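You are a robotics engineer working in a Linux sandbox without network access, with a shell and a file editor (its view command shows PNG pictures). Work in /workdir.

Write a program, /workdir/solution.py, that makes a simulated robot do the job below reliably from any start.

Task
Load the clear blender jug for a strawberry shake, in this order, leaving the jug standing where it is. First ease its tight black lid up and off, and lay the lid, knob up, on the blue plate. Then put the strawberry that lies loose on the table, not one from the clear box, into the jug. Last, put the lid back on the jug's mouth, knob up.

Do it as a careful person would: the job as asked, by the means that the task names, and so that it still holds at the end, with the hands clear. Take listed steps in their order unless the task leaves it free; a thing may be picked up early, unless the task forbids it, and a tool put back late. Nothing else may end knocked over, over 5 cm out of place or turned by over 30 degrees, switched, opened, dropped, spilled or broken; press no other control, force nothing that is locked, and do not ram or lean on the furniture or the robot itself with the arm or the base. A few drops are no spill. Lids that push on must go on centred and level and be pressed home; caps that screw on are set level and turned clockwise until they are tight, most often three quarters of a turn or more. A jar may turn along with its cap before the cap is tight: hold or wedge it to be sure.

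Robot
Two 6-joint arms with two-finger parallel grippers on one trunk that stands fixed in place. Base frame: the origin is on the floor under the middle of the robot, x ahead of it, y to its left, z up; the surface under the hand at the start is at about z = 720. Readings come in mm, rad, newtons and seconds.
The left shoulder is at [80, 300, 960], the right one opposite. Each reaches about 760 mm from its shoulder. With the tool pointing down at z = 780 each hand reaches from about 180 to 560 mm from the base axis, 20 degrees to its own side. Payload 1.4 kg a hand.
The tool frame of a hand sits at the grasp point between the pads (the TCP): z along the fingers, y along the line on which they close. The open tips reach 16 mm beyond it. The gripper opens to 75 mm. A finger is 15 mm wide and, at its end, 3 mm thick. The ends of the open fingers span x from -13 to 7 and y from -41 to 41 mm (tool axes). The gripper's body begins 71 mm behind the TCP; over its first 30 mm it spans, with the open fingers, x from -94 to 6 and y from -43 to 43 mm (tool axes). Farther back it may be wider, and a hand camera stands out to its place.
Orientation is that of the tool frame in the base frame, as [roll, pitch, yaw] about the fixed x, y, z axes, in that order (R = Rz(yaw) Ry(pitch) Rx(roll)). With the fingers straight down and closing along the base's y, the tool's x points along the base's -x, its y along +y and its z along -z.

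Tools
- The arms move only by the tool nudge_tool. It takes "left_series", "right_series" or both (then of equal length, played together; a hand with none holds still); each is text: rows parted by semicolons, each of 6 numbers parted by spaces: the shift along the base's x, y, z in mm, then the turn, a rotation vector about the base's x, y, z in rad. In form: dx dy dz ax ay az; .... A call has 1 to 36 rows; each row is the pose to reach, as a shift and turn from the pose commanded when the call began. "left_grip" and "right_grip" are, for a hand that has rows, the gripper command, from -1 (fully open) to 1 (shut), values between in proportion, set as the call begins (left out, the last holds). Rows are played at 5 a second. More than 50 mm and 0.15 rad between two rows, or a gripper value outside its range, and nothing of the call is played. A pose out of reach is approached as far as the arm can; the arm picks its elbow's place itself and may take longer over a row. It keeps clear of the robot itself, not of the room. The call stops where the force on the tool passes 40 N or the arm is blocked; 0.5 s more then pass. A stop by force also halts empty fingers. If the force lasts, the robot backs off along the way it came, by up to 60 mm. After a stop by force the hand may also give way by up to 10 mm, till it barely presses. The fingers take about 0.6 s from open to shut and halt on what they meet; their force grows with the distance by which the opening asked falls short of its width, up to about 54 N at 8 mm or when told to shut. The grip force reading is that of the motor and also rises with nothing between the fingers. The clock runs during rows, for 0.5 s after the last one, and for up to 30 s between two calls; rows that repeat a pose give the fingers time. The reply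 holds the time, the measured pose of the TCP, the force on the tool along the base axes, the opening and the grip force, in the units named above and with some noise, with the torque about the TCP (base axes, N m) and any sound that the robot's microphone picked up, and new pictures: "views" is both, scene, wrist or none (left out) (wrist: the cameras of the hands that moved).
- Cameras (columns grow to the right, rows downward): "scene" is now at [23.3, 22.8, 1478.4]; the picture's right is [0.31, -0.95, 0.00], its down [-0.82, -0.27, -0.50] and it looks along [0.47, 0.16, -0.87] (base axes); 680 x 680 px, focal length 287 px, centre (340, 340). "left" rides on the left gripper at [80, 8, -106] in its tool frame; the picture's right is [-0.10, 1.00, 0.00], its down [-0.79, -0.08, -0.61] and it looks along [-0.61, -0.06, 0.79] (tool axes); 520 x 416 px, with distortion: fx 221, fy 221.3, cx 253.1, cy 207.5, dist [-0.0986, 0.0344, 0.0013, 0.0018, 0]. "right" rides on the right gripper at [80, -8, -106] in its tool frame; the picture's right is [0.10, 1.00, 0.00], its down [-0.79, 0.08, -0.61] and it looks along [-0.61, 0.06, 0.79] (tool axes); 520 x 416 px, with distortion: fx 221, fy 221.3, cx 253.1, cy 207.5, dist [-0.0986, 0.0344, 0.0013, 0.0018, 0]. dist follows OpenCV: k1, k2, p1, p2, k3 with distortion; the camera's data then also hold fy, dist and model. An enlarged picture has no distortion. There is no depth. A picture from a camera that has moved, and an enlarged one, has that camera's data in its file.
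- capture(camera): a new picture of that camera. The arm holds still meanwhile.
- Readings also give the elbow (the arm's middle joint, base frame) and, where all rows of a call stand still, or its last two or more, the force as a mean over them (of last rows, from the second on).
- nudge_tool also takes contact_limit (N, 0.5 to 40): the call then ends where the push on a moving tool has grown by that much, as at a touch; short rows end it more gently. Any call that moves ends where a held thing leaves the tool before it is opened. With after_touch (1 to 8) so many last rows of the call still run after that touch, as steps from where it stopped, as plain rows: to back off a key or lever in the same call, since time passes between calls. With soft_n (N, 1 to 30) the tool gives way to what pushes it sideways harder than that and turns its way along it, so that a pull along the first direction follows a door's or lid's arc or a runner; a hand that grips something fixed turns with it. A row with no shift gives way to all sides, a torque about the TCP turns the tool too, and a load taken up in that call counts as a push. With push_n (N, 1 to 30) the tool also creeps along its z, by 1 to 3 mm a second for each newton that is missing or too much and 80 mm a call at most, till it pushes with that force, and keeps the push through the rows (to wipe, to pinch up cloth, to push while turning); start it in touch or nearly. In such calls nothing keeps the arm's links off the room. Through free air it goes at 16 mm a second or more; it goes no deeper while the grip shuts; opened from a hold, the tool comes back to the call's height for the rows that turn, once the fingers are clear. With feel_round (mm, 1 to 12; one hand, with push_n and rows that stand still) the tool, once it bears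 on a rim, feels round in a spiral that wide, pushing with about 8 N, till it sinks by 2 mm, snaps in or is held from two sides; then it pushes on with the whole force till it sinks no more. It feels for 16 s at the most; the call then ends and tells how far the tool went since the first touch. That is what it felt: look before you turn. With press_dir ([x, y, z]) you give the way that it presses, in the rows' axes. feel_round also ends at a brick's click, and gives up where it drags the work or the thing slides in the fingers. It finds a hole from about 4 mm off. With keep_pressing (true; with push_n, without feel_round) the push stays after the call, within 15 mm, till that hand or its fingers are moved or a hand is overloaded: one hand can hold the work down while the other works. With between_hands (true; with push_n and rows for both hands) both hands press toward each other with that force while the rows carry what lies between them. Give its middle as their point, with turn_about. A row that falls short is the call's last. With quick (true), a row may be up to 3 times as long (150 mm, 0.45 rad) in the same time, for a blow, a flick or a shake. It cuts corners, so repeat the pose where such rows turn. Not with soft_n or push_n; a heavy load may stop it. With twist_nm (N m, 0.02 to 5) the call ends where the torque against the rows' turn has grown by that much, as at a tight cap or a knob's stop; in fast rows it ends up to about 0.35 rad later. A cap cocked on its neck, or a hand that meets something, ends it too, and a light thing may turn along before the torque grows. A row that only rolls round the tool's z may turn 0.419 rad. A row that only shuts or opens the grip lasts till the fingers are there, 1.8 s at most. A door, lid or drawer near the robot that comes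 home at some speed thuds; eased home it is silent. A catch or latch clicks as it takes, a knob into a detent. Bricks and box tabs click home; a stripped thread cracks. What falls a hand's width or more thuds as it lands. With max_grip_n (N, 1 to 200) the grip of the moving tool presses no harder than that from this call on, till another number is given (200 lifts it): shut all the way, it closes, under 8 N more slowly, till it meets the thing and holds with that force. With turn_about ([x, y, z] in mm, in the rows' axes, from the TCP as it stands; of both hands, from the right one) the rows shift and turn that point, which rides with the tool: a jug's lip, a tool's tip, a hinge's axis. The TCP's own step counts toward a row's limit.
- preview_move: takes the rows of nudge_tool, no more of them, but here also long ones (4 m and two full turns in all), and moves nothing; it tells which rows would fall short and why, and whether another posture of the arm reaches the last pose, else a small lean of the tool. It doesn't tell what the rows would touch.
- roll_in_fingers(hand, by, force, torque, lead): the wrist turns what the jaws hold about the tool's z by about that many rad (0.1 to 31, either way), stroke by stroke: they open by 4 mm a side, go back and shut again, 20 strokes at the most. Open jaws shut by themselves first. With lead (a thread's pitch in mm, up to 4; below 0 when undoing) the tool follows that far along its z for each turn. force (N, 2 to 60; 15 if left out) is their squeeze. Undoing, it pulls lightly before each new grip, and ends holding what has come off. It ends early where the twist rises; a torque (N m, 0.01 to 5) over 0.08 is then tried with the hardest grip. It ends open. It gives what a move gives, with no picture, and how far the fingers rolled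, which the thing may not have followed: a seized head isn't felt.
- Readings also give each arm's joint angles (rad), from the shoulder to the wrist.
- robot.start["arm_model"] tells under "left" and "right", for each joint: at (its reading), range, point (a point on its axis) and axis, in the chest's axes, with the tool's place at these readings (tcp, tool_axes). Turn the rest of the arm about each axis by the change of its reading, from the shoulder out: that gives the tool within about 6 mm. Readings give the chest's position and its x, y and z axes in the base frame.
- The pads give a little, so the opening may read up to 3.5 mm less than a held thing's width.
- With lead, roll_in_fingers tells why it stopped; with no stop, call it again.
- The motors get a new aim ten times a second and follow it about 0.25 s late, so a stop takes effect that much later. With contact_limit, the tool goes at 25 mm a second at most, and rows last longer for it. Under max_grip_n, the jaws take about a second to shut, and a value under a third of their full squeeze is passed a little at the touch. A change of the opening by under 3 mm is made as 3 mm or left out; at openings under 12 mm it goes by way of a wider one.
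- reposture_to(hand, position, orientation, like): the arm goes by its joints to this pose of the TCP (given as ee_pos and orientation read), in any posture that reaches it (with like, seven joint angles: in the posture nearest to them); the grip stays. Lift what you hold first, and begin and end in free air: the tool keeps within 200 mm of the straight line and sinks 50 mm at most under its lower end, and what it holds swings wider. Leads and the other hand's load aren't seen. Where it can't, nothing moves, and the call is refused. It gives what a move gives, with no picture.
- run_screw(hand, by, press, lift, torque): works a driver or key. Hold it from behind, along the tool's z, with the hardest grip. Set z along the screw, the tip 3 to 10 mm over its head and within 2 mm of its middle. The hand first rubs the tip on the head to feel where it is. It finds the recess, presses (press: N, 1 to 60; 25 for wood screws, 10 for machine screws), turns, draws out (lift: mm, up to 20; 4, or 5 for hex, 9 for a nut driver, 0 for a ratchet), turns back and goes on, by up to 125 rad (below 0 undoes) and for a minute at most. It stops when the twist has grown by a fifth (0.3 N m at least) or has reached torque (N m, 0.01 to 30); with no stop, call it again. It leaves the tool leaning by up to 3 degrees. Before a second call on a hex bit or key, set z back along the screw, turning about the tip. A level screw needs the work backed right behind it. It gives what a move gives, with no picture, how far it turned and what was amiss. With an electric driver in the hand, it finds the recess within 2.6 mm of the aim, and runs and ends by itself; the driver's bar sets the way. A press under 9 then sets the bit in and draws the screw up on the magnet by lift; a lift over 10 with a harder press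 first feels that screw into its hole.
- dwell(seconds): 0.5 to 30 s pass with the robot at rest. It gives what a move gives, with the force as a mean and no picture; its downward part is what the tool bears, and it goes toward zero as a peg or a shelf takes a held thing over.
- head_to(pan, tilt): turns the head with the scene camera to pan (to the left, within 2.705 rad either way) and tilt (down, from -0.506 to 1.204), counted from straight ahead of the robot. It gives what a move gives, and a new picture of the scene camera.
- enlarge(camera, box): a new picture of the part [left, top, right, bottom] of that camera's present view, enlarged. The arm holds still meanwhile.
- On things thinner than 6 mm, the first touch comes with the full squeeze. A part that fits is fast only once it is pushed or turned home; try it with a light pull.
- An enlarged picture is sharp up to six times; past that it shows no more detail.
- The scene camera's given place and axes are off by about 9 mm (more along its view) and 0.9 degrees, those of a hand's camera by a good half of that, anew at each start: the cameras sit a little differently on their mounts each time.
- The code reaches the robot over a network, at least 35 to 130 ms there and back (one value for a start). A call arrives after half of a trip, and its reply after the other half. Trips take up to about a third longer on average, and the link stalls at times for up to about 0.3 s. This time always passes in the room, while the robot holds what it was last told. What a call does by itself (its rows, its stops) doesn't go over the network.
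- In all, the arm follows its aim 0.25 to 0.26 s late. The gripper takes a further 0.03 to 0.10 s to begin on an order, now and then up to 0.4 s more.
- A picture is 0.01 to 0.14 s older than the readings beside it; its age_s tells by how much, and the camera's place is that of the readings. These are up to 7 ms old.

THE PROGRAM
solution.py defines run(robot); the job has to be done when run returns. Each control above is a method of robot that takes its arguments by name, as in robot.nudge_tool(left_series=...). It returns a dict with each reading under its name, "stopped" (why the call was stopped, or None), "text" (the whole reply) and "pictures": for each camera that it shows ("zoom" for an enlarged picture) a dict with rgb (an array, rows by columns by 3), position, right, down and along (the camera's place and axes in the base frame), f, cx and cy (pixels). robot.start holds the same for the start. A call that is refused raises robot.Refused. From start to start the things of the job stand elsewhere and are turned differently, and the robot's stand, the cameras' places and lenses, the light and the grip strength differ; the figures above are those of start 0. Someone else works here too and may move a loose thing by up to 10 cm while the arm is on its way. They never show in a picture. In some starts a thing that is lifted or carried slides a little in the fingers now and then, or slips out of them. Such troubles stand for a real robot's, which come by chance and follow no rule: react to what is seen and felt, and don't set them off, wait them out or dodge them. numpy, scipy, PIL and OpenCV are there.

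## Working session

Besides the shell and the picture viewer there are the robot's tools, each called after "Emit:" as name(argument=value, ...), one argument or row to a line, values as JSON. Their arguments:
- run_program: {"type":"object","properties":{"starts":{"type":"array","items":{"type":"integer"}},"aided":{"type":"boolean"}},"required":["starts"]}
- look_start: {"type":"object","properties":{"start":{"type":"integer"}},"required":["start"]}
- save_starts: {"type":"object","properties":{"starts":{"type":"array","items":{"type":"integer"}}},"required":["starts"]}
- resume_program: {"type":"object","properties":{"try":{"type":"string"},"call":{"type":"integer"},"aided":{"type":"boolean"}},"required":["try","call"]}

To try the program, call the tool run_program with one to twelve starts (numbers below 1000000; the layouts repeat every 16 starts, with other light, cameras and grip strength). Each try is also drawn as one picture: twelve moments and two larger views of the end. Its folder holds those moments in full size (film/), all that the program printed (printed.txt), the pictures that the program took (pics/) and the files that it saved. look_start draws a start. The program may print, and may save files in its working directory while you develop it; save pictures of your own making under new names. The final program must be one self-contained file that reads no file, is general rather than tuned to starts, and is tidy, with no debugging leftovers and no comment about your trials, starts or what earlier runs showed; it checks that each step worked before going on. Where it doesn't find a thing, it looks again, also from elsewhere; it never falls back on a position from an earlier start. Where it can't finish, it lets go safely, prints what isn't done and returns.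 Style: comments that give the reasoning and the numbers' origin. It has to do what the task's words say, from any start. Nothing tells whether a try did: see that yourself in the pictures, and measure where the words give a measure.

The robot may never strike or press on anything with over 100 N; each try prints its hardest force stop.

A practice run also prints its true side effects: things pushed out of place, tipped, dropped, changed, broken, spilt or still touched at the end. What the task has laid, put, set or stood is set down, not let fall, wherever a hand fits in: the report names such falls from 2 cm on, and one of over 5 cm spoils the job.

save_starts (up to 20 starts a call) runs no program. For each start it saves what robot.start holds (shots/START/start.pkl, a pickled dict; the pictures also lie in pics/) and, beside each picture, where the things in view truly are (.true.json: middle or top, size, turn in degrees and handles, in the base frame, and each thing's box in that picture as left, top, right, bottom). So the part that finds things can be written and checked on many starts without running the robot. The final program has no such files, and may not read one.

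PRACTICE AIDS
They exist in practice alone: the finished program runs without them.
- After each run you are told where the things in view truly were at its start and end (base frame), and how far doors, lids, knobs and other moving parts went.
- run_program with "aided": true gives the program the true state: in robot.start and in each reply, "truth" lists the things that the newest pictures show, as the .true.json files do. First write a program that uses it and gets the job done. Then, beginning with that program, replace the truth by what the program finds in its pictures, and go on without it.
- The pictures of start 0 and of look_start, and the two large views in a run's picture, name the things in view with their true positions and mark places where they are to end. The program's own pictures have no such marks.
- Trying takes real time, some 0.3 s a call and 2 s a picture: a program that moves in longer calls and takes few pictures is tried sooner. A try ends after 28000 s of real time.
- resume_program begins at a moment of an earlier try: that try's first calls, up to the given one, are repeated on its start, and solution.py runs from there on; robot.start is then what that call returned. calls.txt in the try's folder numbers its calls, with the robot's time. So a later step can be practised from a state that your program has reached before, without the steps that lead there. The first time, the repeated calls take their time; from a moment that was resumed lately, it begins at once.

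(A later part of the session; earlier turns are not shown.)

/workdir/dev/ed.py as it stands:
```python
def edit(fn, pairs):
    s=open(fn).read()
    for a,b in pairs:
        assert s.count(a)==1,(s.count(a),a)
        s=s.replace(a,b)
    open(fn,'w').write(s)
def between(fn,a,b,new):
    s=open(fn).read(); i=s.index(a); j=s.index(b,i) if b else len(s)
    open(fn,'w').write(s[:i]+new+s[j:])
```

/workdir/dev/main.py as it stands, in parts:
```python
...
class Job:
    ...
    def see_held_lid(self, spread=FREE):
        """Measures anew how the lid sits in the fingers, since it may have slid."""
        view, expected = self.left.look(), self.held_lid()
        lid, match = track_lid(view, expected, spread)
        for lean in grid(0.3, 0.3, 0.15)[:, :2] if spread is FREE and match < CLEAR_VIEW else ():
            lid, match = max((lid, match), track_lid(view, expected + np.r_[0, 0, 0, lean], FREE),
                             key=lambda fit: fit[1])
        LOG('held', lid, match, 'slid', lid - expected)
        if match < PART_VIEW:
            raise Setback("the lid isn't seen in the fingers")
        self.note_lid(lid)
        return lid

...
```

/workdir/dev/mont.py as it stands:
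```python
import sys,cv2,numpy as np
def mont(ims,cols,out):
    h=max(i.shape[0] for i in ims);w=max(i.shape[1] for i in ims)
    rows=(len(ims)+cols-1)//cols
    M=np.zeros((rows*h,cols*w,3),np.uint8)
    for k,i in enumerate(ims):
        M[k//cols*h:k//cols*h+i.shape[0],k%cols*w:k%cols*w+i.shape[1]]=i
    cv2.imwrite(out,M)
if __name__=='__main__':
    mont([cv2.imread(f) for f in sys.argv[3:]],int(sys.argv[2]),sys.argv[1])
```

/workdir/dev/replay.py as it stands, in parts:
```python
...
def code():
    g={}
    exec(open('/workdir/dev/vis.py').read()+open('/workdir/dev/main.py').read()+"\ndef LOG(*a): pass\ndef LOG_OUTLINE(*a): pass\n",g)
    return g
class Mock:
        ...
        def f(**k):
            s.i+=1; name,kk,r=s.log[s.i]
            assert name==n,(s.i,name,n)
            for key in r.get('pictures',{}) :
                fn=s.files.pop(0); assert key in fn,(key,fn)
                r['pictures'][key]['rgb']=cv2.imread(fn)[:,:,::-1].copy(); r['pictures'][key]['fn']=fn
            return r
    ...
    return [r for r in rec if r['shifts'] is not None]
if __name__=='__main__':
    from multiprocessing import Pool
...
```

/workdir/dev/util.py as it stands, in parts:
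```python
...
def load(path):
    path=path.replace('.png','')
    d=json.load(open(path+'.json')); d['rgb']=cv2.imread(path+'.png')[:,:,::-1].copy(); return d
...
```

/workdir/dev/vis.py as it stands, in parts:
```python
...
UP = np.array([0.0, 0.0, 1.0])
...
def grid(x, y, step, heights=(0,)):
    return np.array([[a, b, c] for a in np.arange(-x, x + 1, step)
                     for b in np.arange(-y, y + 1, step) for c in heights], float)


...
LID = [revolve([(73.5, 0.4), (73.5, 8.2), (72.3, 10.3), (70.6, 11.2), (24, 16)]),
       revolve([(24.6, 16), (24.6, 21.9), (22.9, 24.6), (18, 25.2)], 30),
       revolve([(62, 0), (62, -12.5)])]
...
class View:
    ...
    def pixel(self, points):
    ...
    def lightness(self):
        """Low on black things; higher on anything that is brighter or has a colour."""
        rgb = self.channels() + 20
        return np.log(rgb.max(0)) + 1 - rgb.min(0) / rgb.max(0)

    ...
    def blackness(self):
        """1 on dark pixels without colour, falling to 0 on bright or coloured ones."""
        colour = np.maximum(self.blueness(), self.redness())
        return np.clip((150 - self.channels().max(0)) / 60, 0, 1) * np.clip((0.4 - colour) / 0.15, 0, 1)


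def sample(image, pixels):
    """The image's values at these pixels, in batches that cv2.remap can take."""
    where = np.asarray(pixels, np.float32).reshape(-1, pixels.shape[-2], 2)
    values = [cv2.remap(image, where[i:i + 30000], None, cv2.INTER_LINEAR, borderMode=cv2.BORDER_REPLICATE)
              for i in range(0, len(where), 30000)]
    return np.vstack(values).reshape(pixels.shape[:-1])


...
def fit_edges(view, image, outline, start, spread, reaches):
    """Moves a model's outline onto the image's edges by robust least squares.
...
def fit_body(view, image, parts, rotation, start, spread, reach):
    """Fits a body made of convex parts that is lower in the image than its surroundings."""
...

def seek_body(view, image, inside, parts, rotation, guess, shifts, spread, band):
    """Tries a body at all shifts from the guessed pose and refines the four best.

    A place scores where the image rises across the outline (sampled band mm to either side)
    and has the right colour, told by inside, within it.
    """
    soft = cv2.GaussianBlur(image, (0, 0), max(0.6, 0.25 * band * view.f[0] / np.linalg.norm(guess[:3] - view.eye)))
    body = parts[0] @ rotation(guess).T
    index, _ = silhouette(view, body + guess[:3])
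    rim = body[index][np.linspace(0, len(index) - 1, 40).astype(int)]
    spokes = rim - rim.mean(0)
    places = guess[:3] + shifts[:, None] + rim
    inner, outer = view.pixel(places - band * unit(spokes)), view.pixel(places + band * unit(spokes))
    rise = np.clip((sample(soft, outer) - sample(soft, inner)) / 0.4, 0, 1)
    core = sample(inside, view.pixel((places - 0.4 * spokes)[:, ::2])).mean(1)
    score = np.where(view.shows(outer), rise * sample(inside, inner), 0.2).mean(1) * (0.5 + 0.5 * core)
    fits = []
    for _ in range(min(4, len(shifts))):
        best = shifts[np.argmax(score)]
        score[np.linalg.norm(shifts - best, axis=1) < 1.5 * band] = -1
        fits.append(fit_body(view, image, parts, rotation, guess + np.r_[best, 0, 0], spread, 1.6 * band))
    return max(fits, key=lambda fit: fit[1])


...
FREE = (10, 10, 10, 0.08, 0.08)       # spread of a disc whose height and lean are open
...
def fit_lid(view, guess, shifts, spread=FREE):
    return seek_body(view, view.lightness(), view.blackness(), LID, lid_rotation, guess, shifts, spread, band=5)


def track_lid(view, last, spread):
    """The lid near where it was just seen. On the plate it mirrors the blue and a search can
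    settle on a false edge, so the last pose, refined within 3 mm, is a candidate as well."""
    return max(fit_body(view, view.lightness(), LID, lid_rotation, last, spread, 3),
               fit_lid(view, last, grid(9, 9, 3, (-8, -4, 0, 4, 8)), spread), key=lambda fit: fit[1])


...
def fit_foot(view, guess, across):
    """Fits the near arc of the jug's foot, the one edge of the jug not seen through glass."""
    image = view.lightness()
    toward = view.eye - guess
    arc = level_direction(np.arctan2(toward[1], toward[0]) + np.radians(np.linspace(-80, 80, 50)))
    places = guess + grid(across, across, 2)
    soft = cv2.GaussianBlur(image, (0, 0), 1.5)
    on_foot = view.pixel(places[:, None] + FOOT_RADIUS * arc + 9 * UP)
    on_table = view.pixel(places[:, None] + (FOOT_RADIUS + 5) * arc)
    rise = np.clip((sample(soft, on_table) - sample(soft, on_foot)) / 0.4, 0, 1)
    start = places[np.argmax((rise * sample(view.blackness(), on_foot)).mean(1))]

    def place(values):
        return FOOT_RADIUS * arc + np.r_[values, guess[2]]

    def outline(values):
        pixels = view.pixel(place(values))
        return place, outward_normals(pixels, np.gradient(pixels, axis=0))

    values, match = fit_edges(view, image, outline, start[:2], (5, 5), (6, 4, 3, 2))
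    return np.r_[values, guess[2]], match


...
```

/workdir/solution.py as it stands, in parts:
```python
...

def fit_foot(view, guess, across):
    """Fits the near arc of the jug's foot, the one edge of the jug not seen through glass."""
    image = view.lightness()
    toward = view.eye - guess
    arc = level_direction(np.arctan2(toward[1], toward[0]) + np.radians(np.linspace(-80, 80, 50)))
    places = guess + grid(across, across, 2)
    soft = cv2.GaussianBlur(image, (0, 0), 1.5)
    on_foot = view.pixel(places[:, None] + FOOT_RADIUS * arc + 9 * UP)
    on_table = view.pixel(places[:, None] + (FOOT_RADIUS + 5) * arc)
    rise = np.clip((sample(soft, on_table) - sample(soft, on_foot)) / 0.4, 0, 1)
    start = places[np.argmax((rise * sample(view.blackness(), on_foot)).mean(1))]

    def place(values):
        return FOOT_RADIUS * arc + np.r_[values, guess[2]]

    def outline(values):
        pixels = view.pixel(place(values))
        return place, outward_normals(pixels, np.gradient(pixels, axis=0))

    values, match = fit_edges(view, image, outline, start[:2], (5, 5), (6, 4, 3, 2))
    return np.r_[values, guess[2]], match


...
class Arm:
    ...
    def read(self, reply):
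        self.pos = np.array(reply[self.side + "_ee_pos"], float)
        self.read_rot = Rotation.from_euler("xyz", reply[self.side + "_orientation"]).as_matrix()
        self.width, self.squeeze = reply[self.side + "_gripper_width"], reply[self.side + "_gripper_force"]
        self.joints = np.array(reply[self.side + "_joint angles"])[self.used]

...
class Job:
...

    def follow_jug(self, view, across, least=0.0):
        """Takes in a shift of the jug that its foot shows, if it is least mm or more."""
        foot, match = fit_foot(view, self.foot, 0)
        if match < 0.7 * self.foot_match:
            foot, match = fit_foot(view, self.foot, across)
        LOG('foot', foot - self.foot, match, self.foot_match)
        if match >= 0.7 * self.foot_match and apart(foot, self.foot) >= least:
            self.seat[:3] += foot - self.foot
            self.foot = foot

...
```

```bash
cd /workdir && grep -n "^STALE\|^foot\|^SETB\|^in jug\|^handle\|^find lid\|^flat lid\|^ease\|^seat\|^end\|^release\|^find berry\|^gauge" runs/056_start59/log.txt | cut -c1-170 | head -70; grep "enlarge\|capture" runs/056_start59/log.txt | grep -o "#[0-9]* \|jug \[[^]]*\] t[0-9]* y[-0-9]*" | paste -sd' ' | sed 's/ #/\n#/g' | awk '{k=$3$4$5; if(k!=p&&k!="")print; if(k!="")p=k}'
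```

```text
9:flat lid [519.6 -38.5 925. ] [518.7 -40.6 925. ] [-0.  0.] 0.39
10:find lid [529.4 -43.1 914.7] [0.4 0.2] 0.90
15:seat [529.4 -43.1 925. ] [0.4 0.2] foot [528.3 -41.4 720. ] 0.62
19:gauge right [ -6.6 -10.5  -3.9] [ 1.2 -0.8 -0.9] 36.00
25:gauge left [ -7.4 -12.4   2.3] [-0.4  1.3  0.3] 36.00
30:flat lid [529.8 -41.1 925. ] [529.4 -43.  925. ] [0. 0.] 0.90
31:find lid [529.3 -43.1 925. ] [0.4 0.3] 0.90
32:STALE plate [-58.1  11.7   0. ]
33:STALE jug [-29.3  84.    0. ]
36:flat lid [529.8 -41.  925. ] [529.4 -43.  925. ] [0. 0.] 0.90
37:find lid [529.3 -43.1 925.1] [0.4 0.3] 0.90
39:foot [ 26.1 -87.9   0. ] 0.26 0.62
97:flat lid [490.3 322.  739. ] [490.5 321.5 739. ] [0. 0.] 0.64
102:foot [ 23.  -87.4   0. ] 0.28 0.62
103:handle -177.00
106:in jug 0 
108:find berry [ 565.7 -221.7  741.5] [ 555.8 -226.5  740.9] [204.   0.] 0.94
109:STALE berry [-1.1 33.8  0. ]
146:release 15 35.00
153:release miss [ 8.8 11.  19.1]
160:in jug 0 
161:SETBACK the strawberry isn't in the jug
165:foot [   0.7 -102.     0. ] 0.66 0.62
166:handle -171.00
169:in jug 0 
171:find berry [438.9 108.9 741.5] [434.9 101.8 741.7] [240.  -37.2] 0.93
206:release 25 25.00
214:release miss [-0.3 -1.  -1.5]
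220:in jug 0.65 [   1.2   19.6 -158. ]
223:flat lid [490.4 322.  739. ] [490.5 321.5 739. ] [0. 0.] 0.64
225:foot [ 0.9 -0.7  0. ] 0.34 0.62
226:STALE lid [ 39.8 -38.5   0. ]
255:foot [11.4 -4.2  0. ] 0.18 0.62
270:SETBACK the lid comes to rest too high
281:foot [11.3 -4.1  0. ] 0.20 0.62
298:SETBACK the lid comes to rest too high
309:foot [ 1.  -0.8  0. ] 0.30 0.62
328:SETBACK the lid comes to rest too high
339:foot [11.1 -4.   0. ] 0.20 0.62
360:SETBACK the lid comes to rest too high
371:foot [10.9 -3.9  0. ] 0.22 0.62
390:SETBACK the lid comes to rest too high
401:foot [11.3 -4.   0. ] 0.22 0.62
422:SETBACK the lid comes to rest too high
434:foot [11. -4.  0.] 0.18 0.62
455:SETBACK the lid comes to rest too high
466:foot [11.3 -4.2  0. ] 0.20 0.62
487:SETBACK the lid comes to rest too high
#5  jug [498, -59, 823] t0 y-167
#105  jug [485, -75, 823] t0 y-169
```

```bash
cd /workdir && ls runs/056_start59/pics | grep zoom.png | tr '\n' ' '; cat runs/056_start59/calls.txt | head -30 | cut -c1-150; for d in runs/053_* runs/056_*; do echo $d $(grep "^seat" $d/log.txt | awk '{print $NF}') : $(grep "^foot\|^ease" $d/log.txt | sed -E 's/^(foot|ease) \[ *([-0-9.]+) +([-0-9.]+) .*\] ([0-9.]+) .*/(\2,\3)\4/' | head -9| tr '\n' ' '); done
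```

```text
007_zoom.png 009_zoom.png 010_zoom.png 022_zoom.png 024_zoom.png 025_zoom.png 046_zoom.png 052_zoom.png 072_zoom.png 074_zoom.png 075_zoom.png 077_zoom.png 078_zoom.png 124_zoom.png 127_zoom.png 129_zoom.png 130_zoom.png 173_zoom.png 175_zoom.png 176_zoom.png 199_zoom.png 215_zoom.png 233_zoom.png 251_zoom.png 270_zoom.png 288_zoom.png 308_zoom.png 327_zoom.png 1 1.4 s nudge_tool
2 3.0 s nudge_tool
3 4.4 s nudge_tool
4 5.9 s nudge_tool
5 6.0 s capture
6 6.5 s enlarge
7 6.8 s capture
8 7.0 s enlarge
9 7.1 s enlarge
10 10.6 s nudge_tool
11 10.7 s capture
12 11.6 s nudge_tool
13 14.1 s nudge_tool
14 18.1 s nudge_tool
15 18.1 s capture
16 19.1 s nudge_tool
17 22.0 s nudge_tool
18 22.1 s capture
19 22.6 s enlarge
20 22.9 s capture
21 23.4 s enlarge
22 23.8 s enlarge
23 28.3 s nudge_tool
24 28.3 s capture
25 30.5 s nudge_tool
26 30.5 s capture
27 31.8 s nudge_tool
28 31.9 s capture
29 33.2 s nudge_tool
30 33.2 s capture
runs/053_start48 0.56 : (-0.,-0.)0.54 (0.1,0.)0.54 (-0.1,0.)0.56 (-0.,-0.)0.56 (-0.,0.)0.58 (-0.1,-0.)0.54 (0.,-0.)0.54
runs/053_start53 0.84 : (0.,-0.)0.84 (0.,-0.)0.84 (0.1,-0.)0.82 (0.1,-0.)0.88 (0.1,-0.1)0.88 (0.1,-0.)0.88 (0.1,-0.2)0.84 (0.1,0.)0.82
runs/053_start54 0.82 : (0.,-0.)0.82 (0.,0.)0.82 (-0.,-0.)0.82 (0.1,0.1)0.80 (-0.1,0.)0.80 (-0.1,0.)0.82 (0.1,-0.1)0.82
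runs/053_start56 0.76 : (-0.,-0.)0.72 (-0.,-0.1)0.76 (0.1,0.1)0.70 (0.1,0.1)0.74 (0.1,0.1)0.74 (0.,-0.)0.72 (0.1,0.1)0.76
runs/053_start57 0.68 : (-0.,-0.)0.70 (-0.,0.1)0.68 (0.1,-0.1)0.68 (0.,-0.1)0.66 (0.1,-0.1)0.66 (0.1,-0.1)0.66 (-0.,0.1)0.66
runs/053_start58 0.66 : (0.,0.)0.68 (0.1,-0.)0.66 (-0.,0.)0.66 (0.2,0.1)0.64 (0.2,0.3)0.66 (0.1,0.2)0.68 (-0.,-0.)0.68
runs/053_start59 0.40 : (0.6,1.7)0.62 (0.6,1.7)0.66 (0.2,0.1)0.56 (0.2,0.2)0.62 (0.2,0.2)0.56 (0.3,0.2)0.56 (-0.3,-0.1)0.60
runs/053_start60 0.72 : (0.,0.)0.72 (-0.,-0.)0.72 (-0.,0.)0.70 (0.1,0.1)0.70 (0.1,0.1)0.70 (0.1,0.2)0.72 (-0.,0.1)0.70 (0.1,-0.1)0.70
runs/053_start61 0.78 : (0.,0.)0.84 (-0.1,-0.)0.78 (0.1,0.)0.82 (0.2,0.1)0.82 (0.2,0.1)0.82 (0.1,0.)0.80 (0.,-0.)0.80
runs/053_start62 0.76 : (-0.,0.1)0.78 (-0.,0.)0.78 (0.,-0.)0.74 (0.1,0.1)0.74 (-0.,-0.)0.74 (-0.,-0.1)0.74 (-0.1,0.)0.76
runs/053_start63 0.92 : (-0.,0.1)0.94 (-0.,0.1)0.92 (-0.,-0.)0.90 (0.,-0.)0.92 (-0.,0.1)0.90 (0.,0.1)0.92 (0.,0.1)0.90 (-0.,0.)0.92 (0.,0.1)0.88
runs/053_start65 0.94 : (0.,-0.)0.94 (0.,0.)0.94 (-0.,0.)0.92 (-0.,0.)0.92 (-0.,-0.)0.94 (-0.,0.)0.94 (-0.,0.)0.92
runs/056_start48 0.56 : (-22.8,65.5)0.52 (0.1,0.2)0.54 (-0.,0.)0.56 (0.,0.)0.56 (0.,0.)0.56 (-0.,0.)0.54 (-0.1,-0.)0.58
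runs/056_start52 0.54 : (-11.5,71.3)0.56 (0.,-0.)0.56 (-0.,0.)0.52 (0.1,0.1)0.54 (0.1,0.1)0.54 (0.,0.1)0.50 (0.,0.1)0.54 (0.,0.)0.50 (-0.1,0.)0.50
runs/056_start54 0.82 : (-41.3,6.8)0.82 (0.,0.)0.82 (0.,0.)0.82 (0.1,0.1)0.80 (-0.1,-0.)0.78 (-0.1,-0.)0.82 (0.,0.)0.82
runs/056_start56 0.76 : (-41.7,76.3)0.74 (-0.1,-0.1)0.76 (0.1,0.)0.72 (0.2,0.)0.76 (0.2,-0.)0.76 (0.1,-0.)0.74 (0.1,-0.)0.72 (0.1,0.1)0.72
runs/056_start57 0.68 : (-5.7,-68.4)0.62 (0.1,-0.1)0.70 (0.1,0.)0.70 (0.,0.)0.70 (0.1,0.)0.68 (0.2,0.)0.68 (-0.1,0.1)0.66
runs/056_start59 0.62 : (26.1,-87.9)0.26 (23.,-87.4)0.28 (0.7,-102.)0.66 (0.9,-0.7)0.34 (11.4,-4.2)0.18 (11.3,-4.1)0.20 (1.,-0.8)0.30 (11.1,-4.)0.20 (10.9,-3.9)0.22
runs/056_start61 0.78 : (-22.7,-20.4)0.82 (0.,-0.1)0.78 (-0.,0.)0.82 (0.1,0.1)0.82 (0.1,0.)0.78 (0.,0.)0.76 (-0.,0.)0.80 (-0.,-0.)0.80
runs/056_start63 0.92 : (8.8,45.1)0.90 (0.1,0.1)0.86 (0.,-0.1)0.92 (-0.1,0.)0.94 (0.,0.1)0.96 (-0.1,0.)0.92 (0.1,-0.)0.92
```

```bash
cd /workdir && P=runs/056_start59/pics; python3 - <<'EOF'
import cv2,sys
sys.path.insert(0,'dev')
from mont import mont
P='runs/056_start59/pics/'
ims=[cv2.imread(P+f) for f in ('010_zoom.png','025_zoom.png','075_zoom.png','127_zoom.png','176_zoom.png','199_zoom.png')]
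print([i.shape for i in ims])
mont([cv2.resize(i,(600,600),interpolation=cv2.INTER_AREA) for i in ims],3,'dev/m.png')
EOF
```

```text
[(680, 680, 3), (680, 680, 3), (680, 680, 3), (680, 680, 3), (680, 680, 3), (680, 680, 3)]
```

View /workdir/dev/m.png

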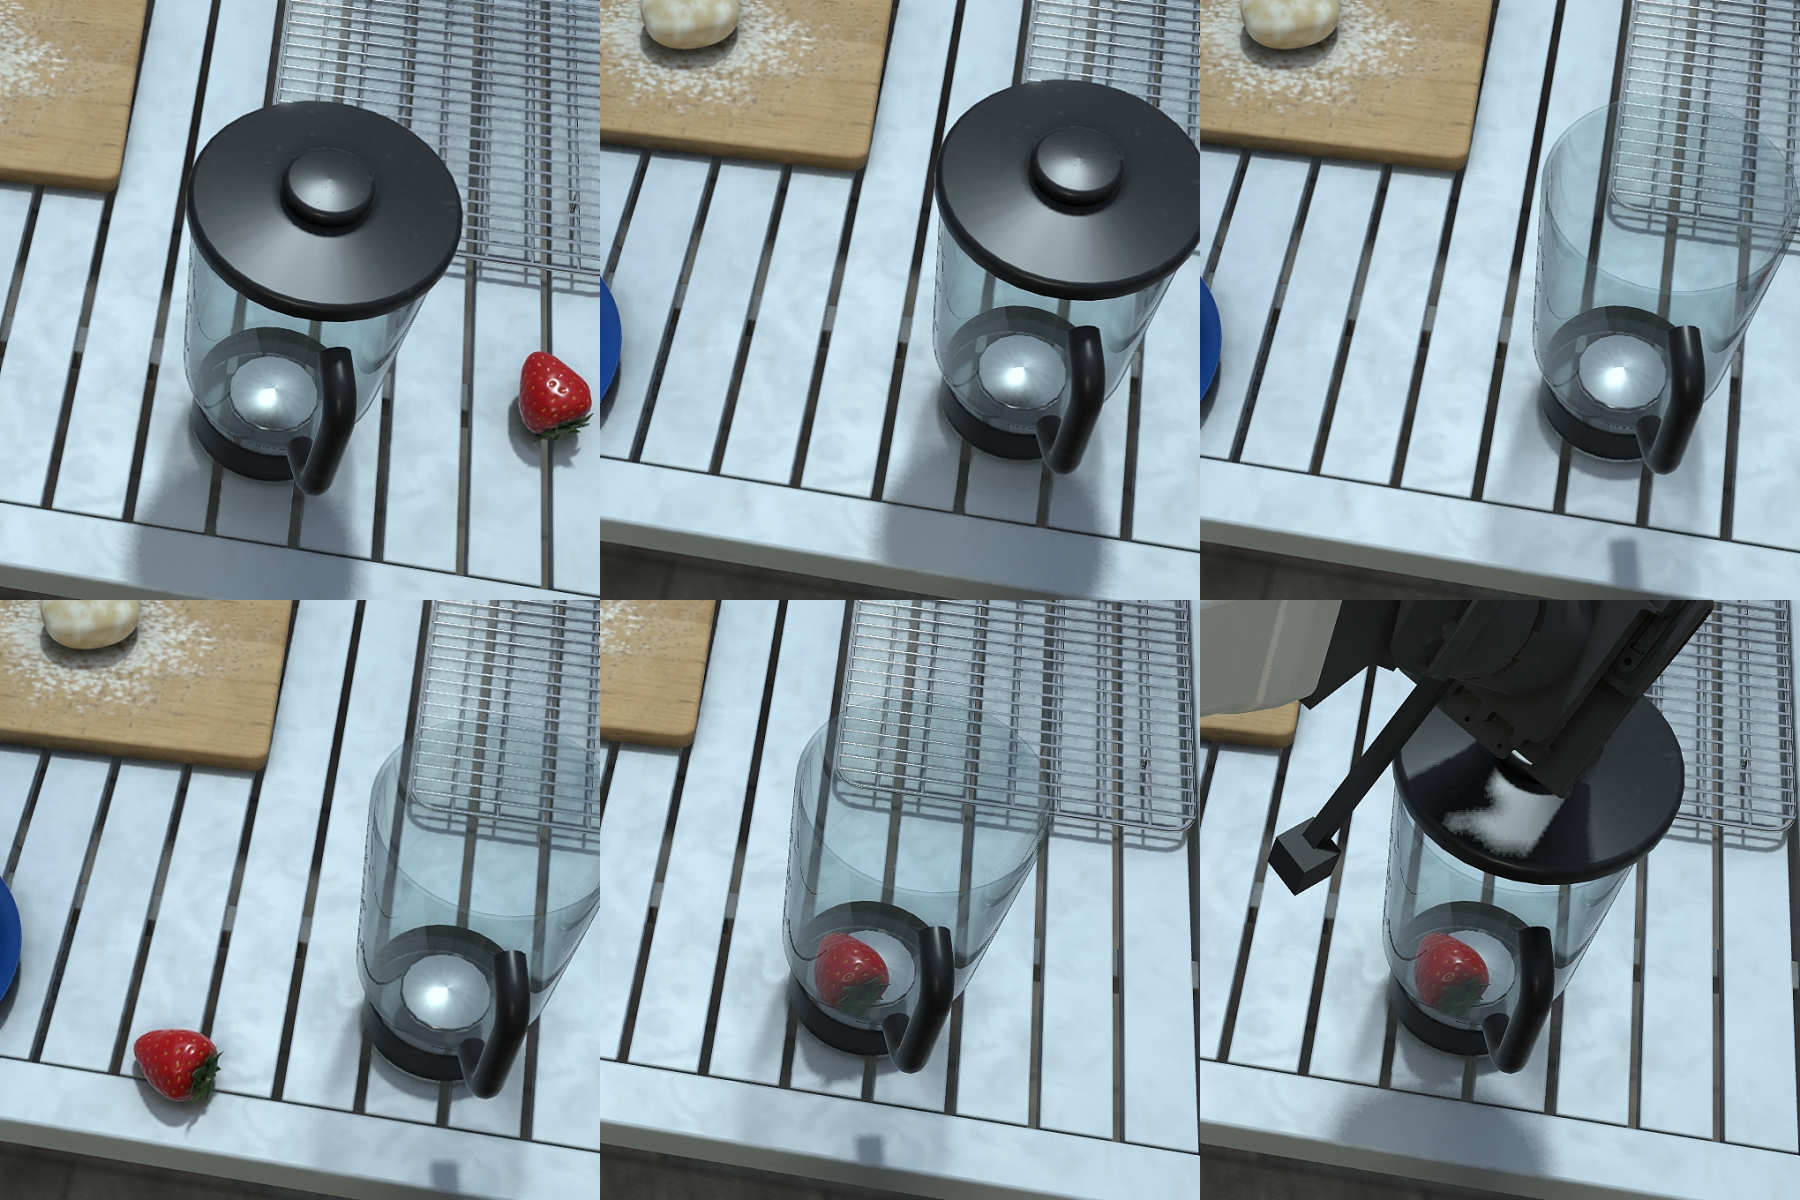

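```bash
cd /workdir && cat > dev/feet.py <<'EOF'
import sys,os,pickle,glob,io,contextlib,numpy as np
sys.path.insert(0,'/workdir/dev')
from replay import Mock
def one(d):
    os.makedirs('/tmp/rp%d'%os.getpid(),exist_ok=True); os.chdir('/tmp/rp%d'%os.getpid())
    g={}; exec(open(d+'/solution.py').read(),g); rec=[]; fit=g['fit_foot']
    def hook(view,guess,across):
        r=fit(view,guess,across); f=sys._getframe(1)
        who=f.f_code.co_name if f.f_code.co_name!='follow_jug' else f.f_back.f_code.co_name
        if not rec or rec[-1]['view']['rgb'] is not view.rgb: rec.append(dict(run=d[-11:],who=who,view=dict(view.__dict__),guess=guess.copy(),res=r))
        return r
    g['fit_foot']=hook
    try:
        with contextlib.redirect_stdout(io.StringIO()): g['run'](Mock(d))
    except Exception as e: print(d,repr(e))
    return rec[:12]
if __name__=='__main__':
    from multiprocessing import Pool
    ds=sorted(glob.glob('/workdir/runs/053_*'))+sorted(glob.glob('/workdir/runs/047_*'))+['/workdir/runs/056_start59']
    with Pool(2) as p: R=sum(p.map(one,ds),[])
    pickle.dump(R,open('/workdir/dev/feet.pkl','wb')); print(len(R))
EOF
time timeout 550 python3 dev/feet.py
```

```text
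215
real	2m16.751s
user	4m5.155s
sys	0m10.833s
```

```bash
cd /workdir && python3 - <<'EOF'
import sys; sys.path.insert(0,'dev')
from ed import edit
edit('dev/vis.py',[
('''def seek_body(view''','''def best_places(places, scores, spacing, count=4):
    """The places with the highest scores, no two of them closer than spacing."""
    scores = scores.copy()
    for _ in range(min(count, len(places))):
        best = places[np.argmax(scores)]
        scores[np.linalg.norm(places - best, axis=1) < spacing] = -1
        yield best


def best_fit(fits):
    return max(fits, key=lambda fit: fit[1])


def seek_body(view'''),
('''    fits = []
    for _ in range(min(4, len(shifts))):
        best = shifts[np.argmax(score)]
        score[np.linalg.norm(shifts - best, axis=1) < 1.5 * band] = -1
        fits.append(fit_body(view, image, parts, rotation, guess + np.r_[best, 0, 0], spread, 1.6 * band))
    return max(fits, key=lambda fit: fit[1])
''','''    return best_fit(fit_body(view, image, parts, rotation, guess + np.r_[shift, 0, 0], spread, 1.6 * band)
                    for shift in best_places(shifts, score, 1.5 * band))
'''),
('''    return max(fit_body(view, view.lightness(), LID, lid_rotation, last, spread, 3),
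               fit_lid(view, last, grid(9, 9, 3, (-8, -4, 0, 4, 8)), spread), key=lambda fit: fit[1])''',
'''    return best_fit([fit_body(view, view.lightness(), LID, lid_rotation, last, spread, 3),
                     fit_lid(view, last, grid(9, 9, 3, (-8, -4, 0, 4, 8)), spread)])'''),
('''    """Fits the near arc of the jug's foot, the one edge of the jug not seen through glass."""''',
'''    """Fits the near arc of the jug's foot, the one edge of the jug not seen through glass.

    The dark handle can hide a third of the arc and mislead the fit, so it is begun at many places.
    """'''),
('''    start = places[np.argmax((rise * sample(view.blackness(), on_foot)).mean(1))]
''','''    score = (rise * sample(view.blackness(), on_foot)).mean(1)
'''),
('''    values, match = fit_edges(view, image, outline, start[:2], (5, 5), (6, 4, 3, 2))
''','''    values, match = best_fit(fit_edges(view, image, outline, start[:2], (5, 5), (6, 4, 3, 2))
                             for start in best_places(places, score, 3, count=16))
''')])
edit('dev/main.py',[('''            lid, match = max((lid, match), track_lid(view, expected + np.r_[0, 0, 0, lean], FREE),
                             key=lambda fit: fit[1])''','''            lid, match = best_fit([(lid, match), track_lid(view, expected + np.r_[0, 0, 0, lean], FREE)])''')])
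EOF
cat > dev/t19.py <<'EOF'
import sys,pickle,numpy as np,time
sys.path.insert(0,'dev')
from replay import code
np.set_printoptions(precision=1, suppress=True, linewidth=200)
g=code(); R=pickle.load(open('dev/feet.pkl','rb')); rng=np.random.default_rng(0); run=None
for r in R:
    v=g['View'].__new__(g['View']); v.__dict__.update(r['view'])
    if r['who']=='survey':
        ref,m=g['fit_foot'](v,r['guess'],6); print('\n'+r['run'],'old %.2f new %.2f'%(r['res'][1],m),(ref-r['res'][0])[:2],end=' | ')
        continue
    d=rng.uniform(0,100)*g['level_direction'](rng.uniform(0,6.3))
    f,m=g['fit_foot'](v,ref+d,100); e=g['apart'](f,ref)
    print('%.2f%s'%(m,'' if e<1 else '(%.0f)'%e),end=' ')
EOF
time python3 dev/t19.py
```

```text
053_start48 old 0.56 new 0.58 [-0.1 -0.1] | 0.58 0.54 0.58 0.58 0.60 0.58 0.56 
053_start53 old 0.84 new 0.84 [0. 0.] | 0.88 0.84 0.86 0.88 0.86 0.90 0.82 0.80 
053_start54 old 0.82 new 0.82 [0. 0.] | 0.80 0.82 0.80 0.80 0.76 0.80 0.80 
053_start56 old 0.76 new 0.76 [0. 0.] | 0.72 0.72 0.74 0.72 0.74 0.74 0.74 
053_start57 old 0.68 new 0.70 [-0.  0.] | 0.68 0.64 0.68 0.70 0.66 0.64 0.68 
053_start58 old 0.66 new 0.66 [0. 0.] | 0.68 0.64 0.66 0.82(15) 0.80(14) 0.68 0.72 
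053_start59 old 0.40 new 0.62 [0.7 1.8] | 0.62 0.60 0.58 0.62 0.56 0.56 0.62 
053_start60 old 0.72 new 0.72 [0. 0.] | 0.72 0.72 0.72 0.86(9) 0.84(9) 0.86(9) 0.74 0.74 
053_start61 old 0.78 new 0.78 [0. 0.] | 0.84 0.78 0.80 0.84 0.82 0.80 0.80 
053_start62 old 0.76 new 0.76 [0. 0.] | 0.80 0.76 0.74 0.78 0.66 0.78 0.68 
053_start63 old 0.92 new 0.92 [0. 0.] | 0.96 0.92 0.88 0.92 0.92 0.90 0.94 0.94 0.94 
053_start65 old 0.94 new 0.94 [0. 0.] | 0.94 0.90 0.94 0.92 0.94 0.90 0.94 
047_start41 old 0.58 new 0.60 [-0. -0.] | 0.60 0.62 0.62 0.66 0.62 0.62 0.66 
047_start42 old 0.70 new 0.70 [0. 0.] | 0.66 0.68 0.72 0.72 0.72 0.70 0.66 
047_start43 old 0.68 new 0.70 [-0.  -0.2] | 0.70 0.68 0.70 0.66 0.72 0.68 0.70 
047_start44 old 0.72 new 0.74 [0. 0.] | 0.72 0.72 0.76 0.74(9) 0.84(9) 0.84(9) 0.82(9) 0.80(9) 0.80(9) 0.82(9) 
047_start45 old 0.96 new 0.96 [0. 0.] | 0.98 0.96 0.96 0.98 0.96 0.96 0.96 
047_start46 old 0.64 new 0.64 [0. 0.] | 0.66 0.64 0.64 0.70(9) 0.80(9) 0.80(9) 0.76(9) 0.80(9) 0.76(9) 0.72(9) 
047_start47 old 0.96 new 0.96 [0. 0.] | 0.96 0.96 0.98 0.98 0.94 1.00 0.90 0.98 
047_start49 old 0.76 new 0.76 [0. 0.] | 0.74 0.74 0.74 0.86 0.78 0.76 0.78 
047_start50 old 0.78 new 0.78 [0. 0.] | 0.74 0.78 0.74 0.86(9) 0.86(9) 0.76 0.74 
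047_start51 old 0.62 new 0.62 [0. 0.] | 0.56 0.66 0.62 0.60 0.62 0.64 0.60 
047_start52 old 0.54 new 0.56 [0. 0.] | 0.54 0.52 0.54 0.68(10) 0.54 0.52 0.52 
047_start55 old 0.86 new 0.86 [0. 0.] | 0.84 0.84 0.86 0.84 0.82 0.84 0.84 
056_start59 old 0.62 new 0.66 [0. 0.] | 0.62 0.62 0.68(34) 0.52(21) 0.46(21) 0.46(21) 0.46(21) 0.48(21) 0.52(21) 0.46(21) 0.44(21) 
real	0m44.599s
user	0m42.851s
sys	0m2.785s
```

```bash
cd /workdir && cat > dev/t20.py <<'EOF'
import sys,pickle,numpy as np,cv2
sys.path.insert(0,'dev')
from replay import code
from mont import mont
g=code(); R=pickle.load(open('dev/feet.pkl','rb')); rng=np.random.default_rng(0); ims=[]; seen=set()
for r in R:
    v=g['View'].__new__(g['View']); v.__dict__.update(r['view'])
    if r['who']=='survey': ref,m=g['fit_foot'](v,r['guess'],6); continue
    if r['who']!='berry_to_jug' or r['run'] in seen and r['run']!='056_start59': continue
    if r['run'] not in('053_start58','053_start60','047_start46','047_start50','047_start52','047_start44','056_start59'): continue
    seen.add(r['run'])
    f,m=g['fit_foot'](v,ref,60)
    arc=g['level_direction'](np.linspace(0,6.3,60))*51
    im=v.rgb[:,:,::-1].copy()
    for p,c in((ref,(0,255,0)),(f,(0,0,255))):
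        for q in v.pixel(p+arc): cv2.circle(im,tuple(np.round(q).astype(int).tolist()),0,c,-1)
    c=v.pixel(ref).astype(int); im=cv2.copyMakeBorder(im,150,150,150,150,0)[c[1]+30:c[1]+270,c[0]+30:c[0]+270]
    ims.append(cv2.resize(im,None,fx=2,fy=2,interpolation=cv2.INTER_CUBIC))
mont(ims,4,'dev/m.png')
EOF
python3 dev/t20.py
```

```text
(no output)
```

View /workdir/dev/m.png

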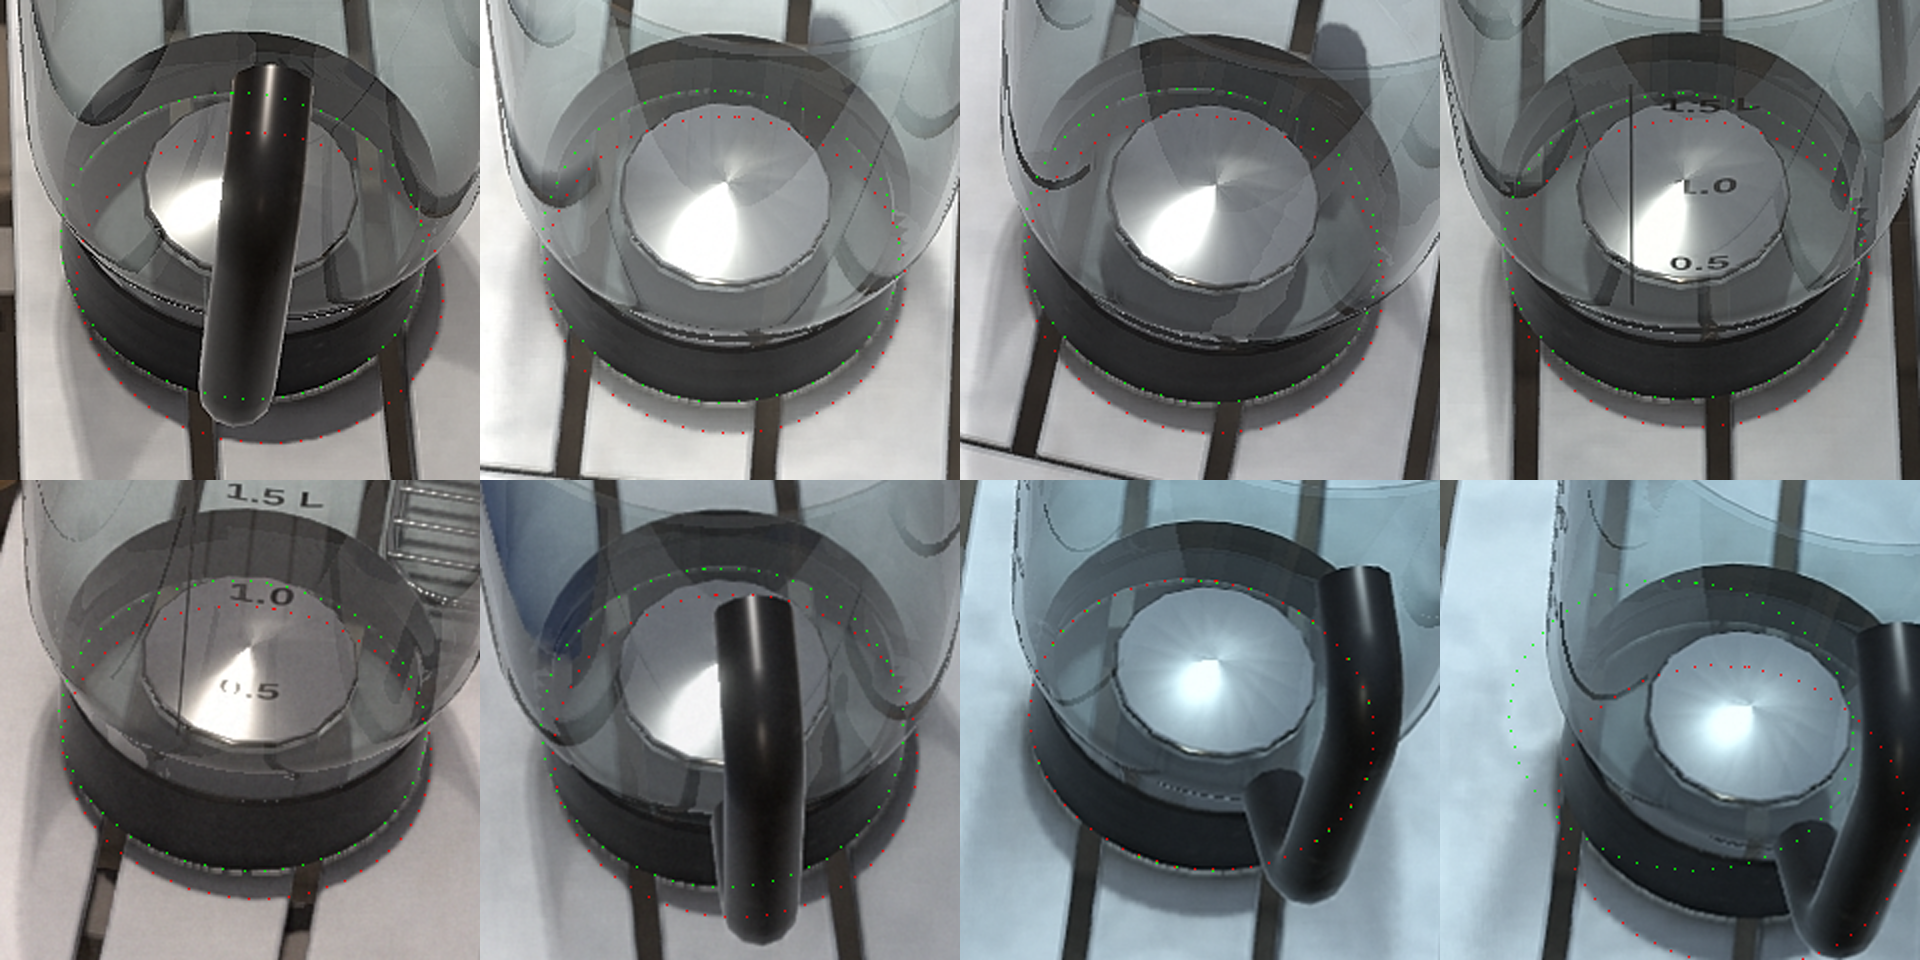

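```bash
cd /workdir && python3 - <<'EOF'
import sys; sys.path.insert(0,'dev')
from ed import edit
edit('dev/vis.py',[
('''    values, match = best_fit(fit_edges(view, image, outline, start[:2], (5, 5), (6, 4, 3, 2))
                             for start in best_places(places, score, 3, count=16))
''','''    def merit(fit):
        """The foot's shadow has the same outline, but is lighter by 0.5 or more."""
        return fit[1] - 0.7 * np.median(sample(image, view.pixel(place(fit[0]) + 4 * UP)))

    values, match = max((fit_edges(view, image, outline, start[:2], (5, 5), (6, 4, 3, 2))
                         for start in best_places(places, score, 3, count=16)), key=merit)
''')])
EOF
python3 dev/t19.py
```

```text
053_start48 old 0.56 new 0.58 [-0. -0.] | 0.56 0.30(107) 0.32(125) 0.58 0.58 0.56 0.56 
053_start53 old 0.84 new 0.84 [0. 0.] | 0.88 0.84 0.86 0.88 0.86 0.90 0.82 0.80 
053_start54 old 0.82 new 0.82 [-0. -0.] | 0.80 0.82 0.80 0.80 0.76 0.80 0.80 
053_start56 old 0.76 new 0.76 [0. 0.] | 0.72 0.72 0.74 0.72 0.74 0.74 0.74 
053_start57 old 0.68 new 0.70 [-0.  0.] | 0.68 0.64 0.68 0.70 0.66 0.64 0.68 
053_start58 old 0.66 new 0.66 [0. 0.] | 0.68 0.64 0.66 0.64 0.64 0.68 0.72 
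053_start59 old 0.40 new 0.62 [0.7 1.8] | 0.62 0.60 0.58 0.62 0.54 0.56 0.62 
053_start60 old 0.72 new 0.72 [ 0. -0.] | 0.72 0.72 0.72 0.74 0.68 0.74 0.74 0.74 
053_start61 old 0.78 new 0.78 [ 0. -0.] | 0.84 0.78 0.80 0.84 0.82 0.80 0.80 
053_start62 old 0.76 new 0.76 [-0. -0.] | 0.80 0.76 0.72 0.78 0.66 0.78 0.68 
053_start63 old 0.92 new 0.92 [0. 0.] | 0.96 0.92 0.88 0.92 0.92 0.90 0.94 0.94 0.94 
053_start65 old 0.94 new 0.94 [ 0. -0.] | 0.94 0.90 0.92 0.92 0.94 0.90 0.94 
047_start41 old 0.58 new 0.60 [-0. -0.] | 0.60 0.62 0.62 0.66 0.62 0.62 0.66 
047_start42 old 0.70 new 0.70 [0. 0.] | 0.66 0.68 0.72 0.72 0.72 0.70 0.66 
047_start43 old 0.68 new 0.70 [-0.  -0.2] | 0.70 0.68 0.70 0.66 0.72 0.68 0.70 
047_start44 old 0.72 new 0.74 [0. 0.] | 0.72 0.72 0.76 0.68 0.66 0.70 0.64 0.70 0.72 0.70 
047_start45 old 0.96 new 0.96 [ 0. -0.] | 0.98 0.96 0.96 0.98 0.96 0.96 0.96 
047_start46 old 0.64 new 0.64 [-0. -0.] | 0.66 0.64 0.64 0.64 0.62 0.62 0.62 0.64 0.60 0.62 
047_start47 old 0.96 new 0.96 [-0. -0.] | 0.96 0.96 0.96 0.98 0.94 1.00 0.90 0.98 
047_start49 old 0.76 new 0.76 [-0. -0.] | 0.74 0.74 0.74 0.86 0.78 0.76 0.78 
047_start50 old 0.78 new 0.78 [0. 0.] | 0.74 0.78 0.74 0.72 0.72 0.76 0.74 
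047_start51 old 0.62 new 0.62 [0. 0.] | 0.56 0.66 0.62 0.60 0.62 0.64 0.60 
047_start52 old 0.54 new 0.56 [-0. -0.] | 0.54 0.34(126) 0.54 0.56 0.54 0.54 0.52 
047_start55 old 0.86 new 0.86 [-0.  0.] | 0.84 0.84 0.86 0.84 0.82 0.84 0.84 
056_start59 old 0.62 new 0.66 [0. 0.] | 0.62 0.62 0.44(21) 0.52(21) 0.46(21) 0.46(21) 0.46(21) 0.48(21) 0.52(21) 0.46(21) 0.44(21) 
```

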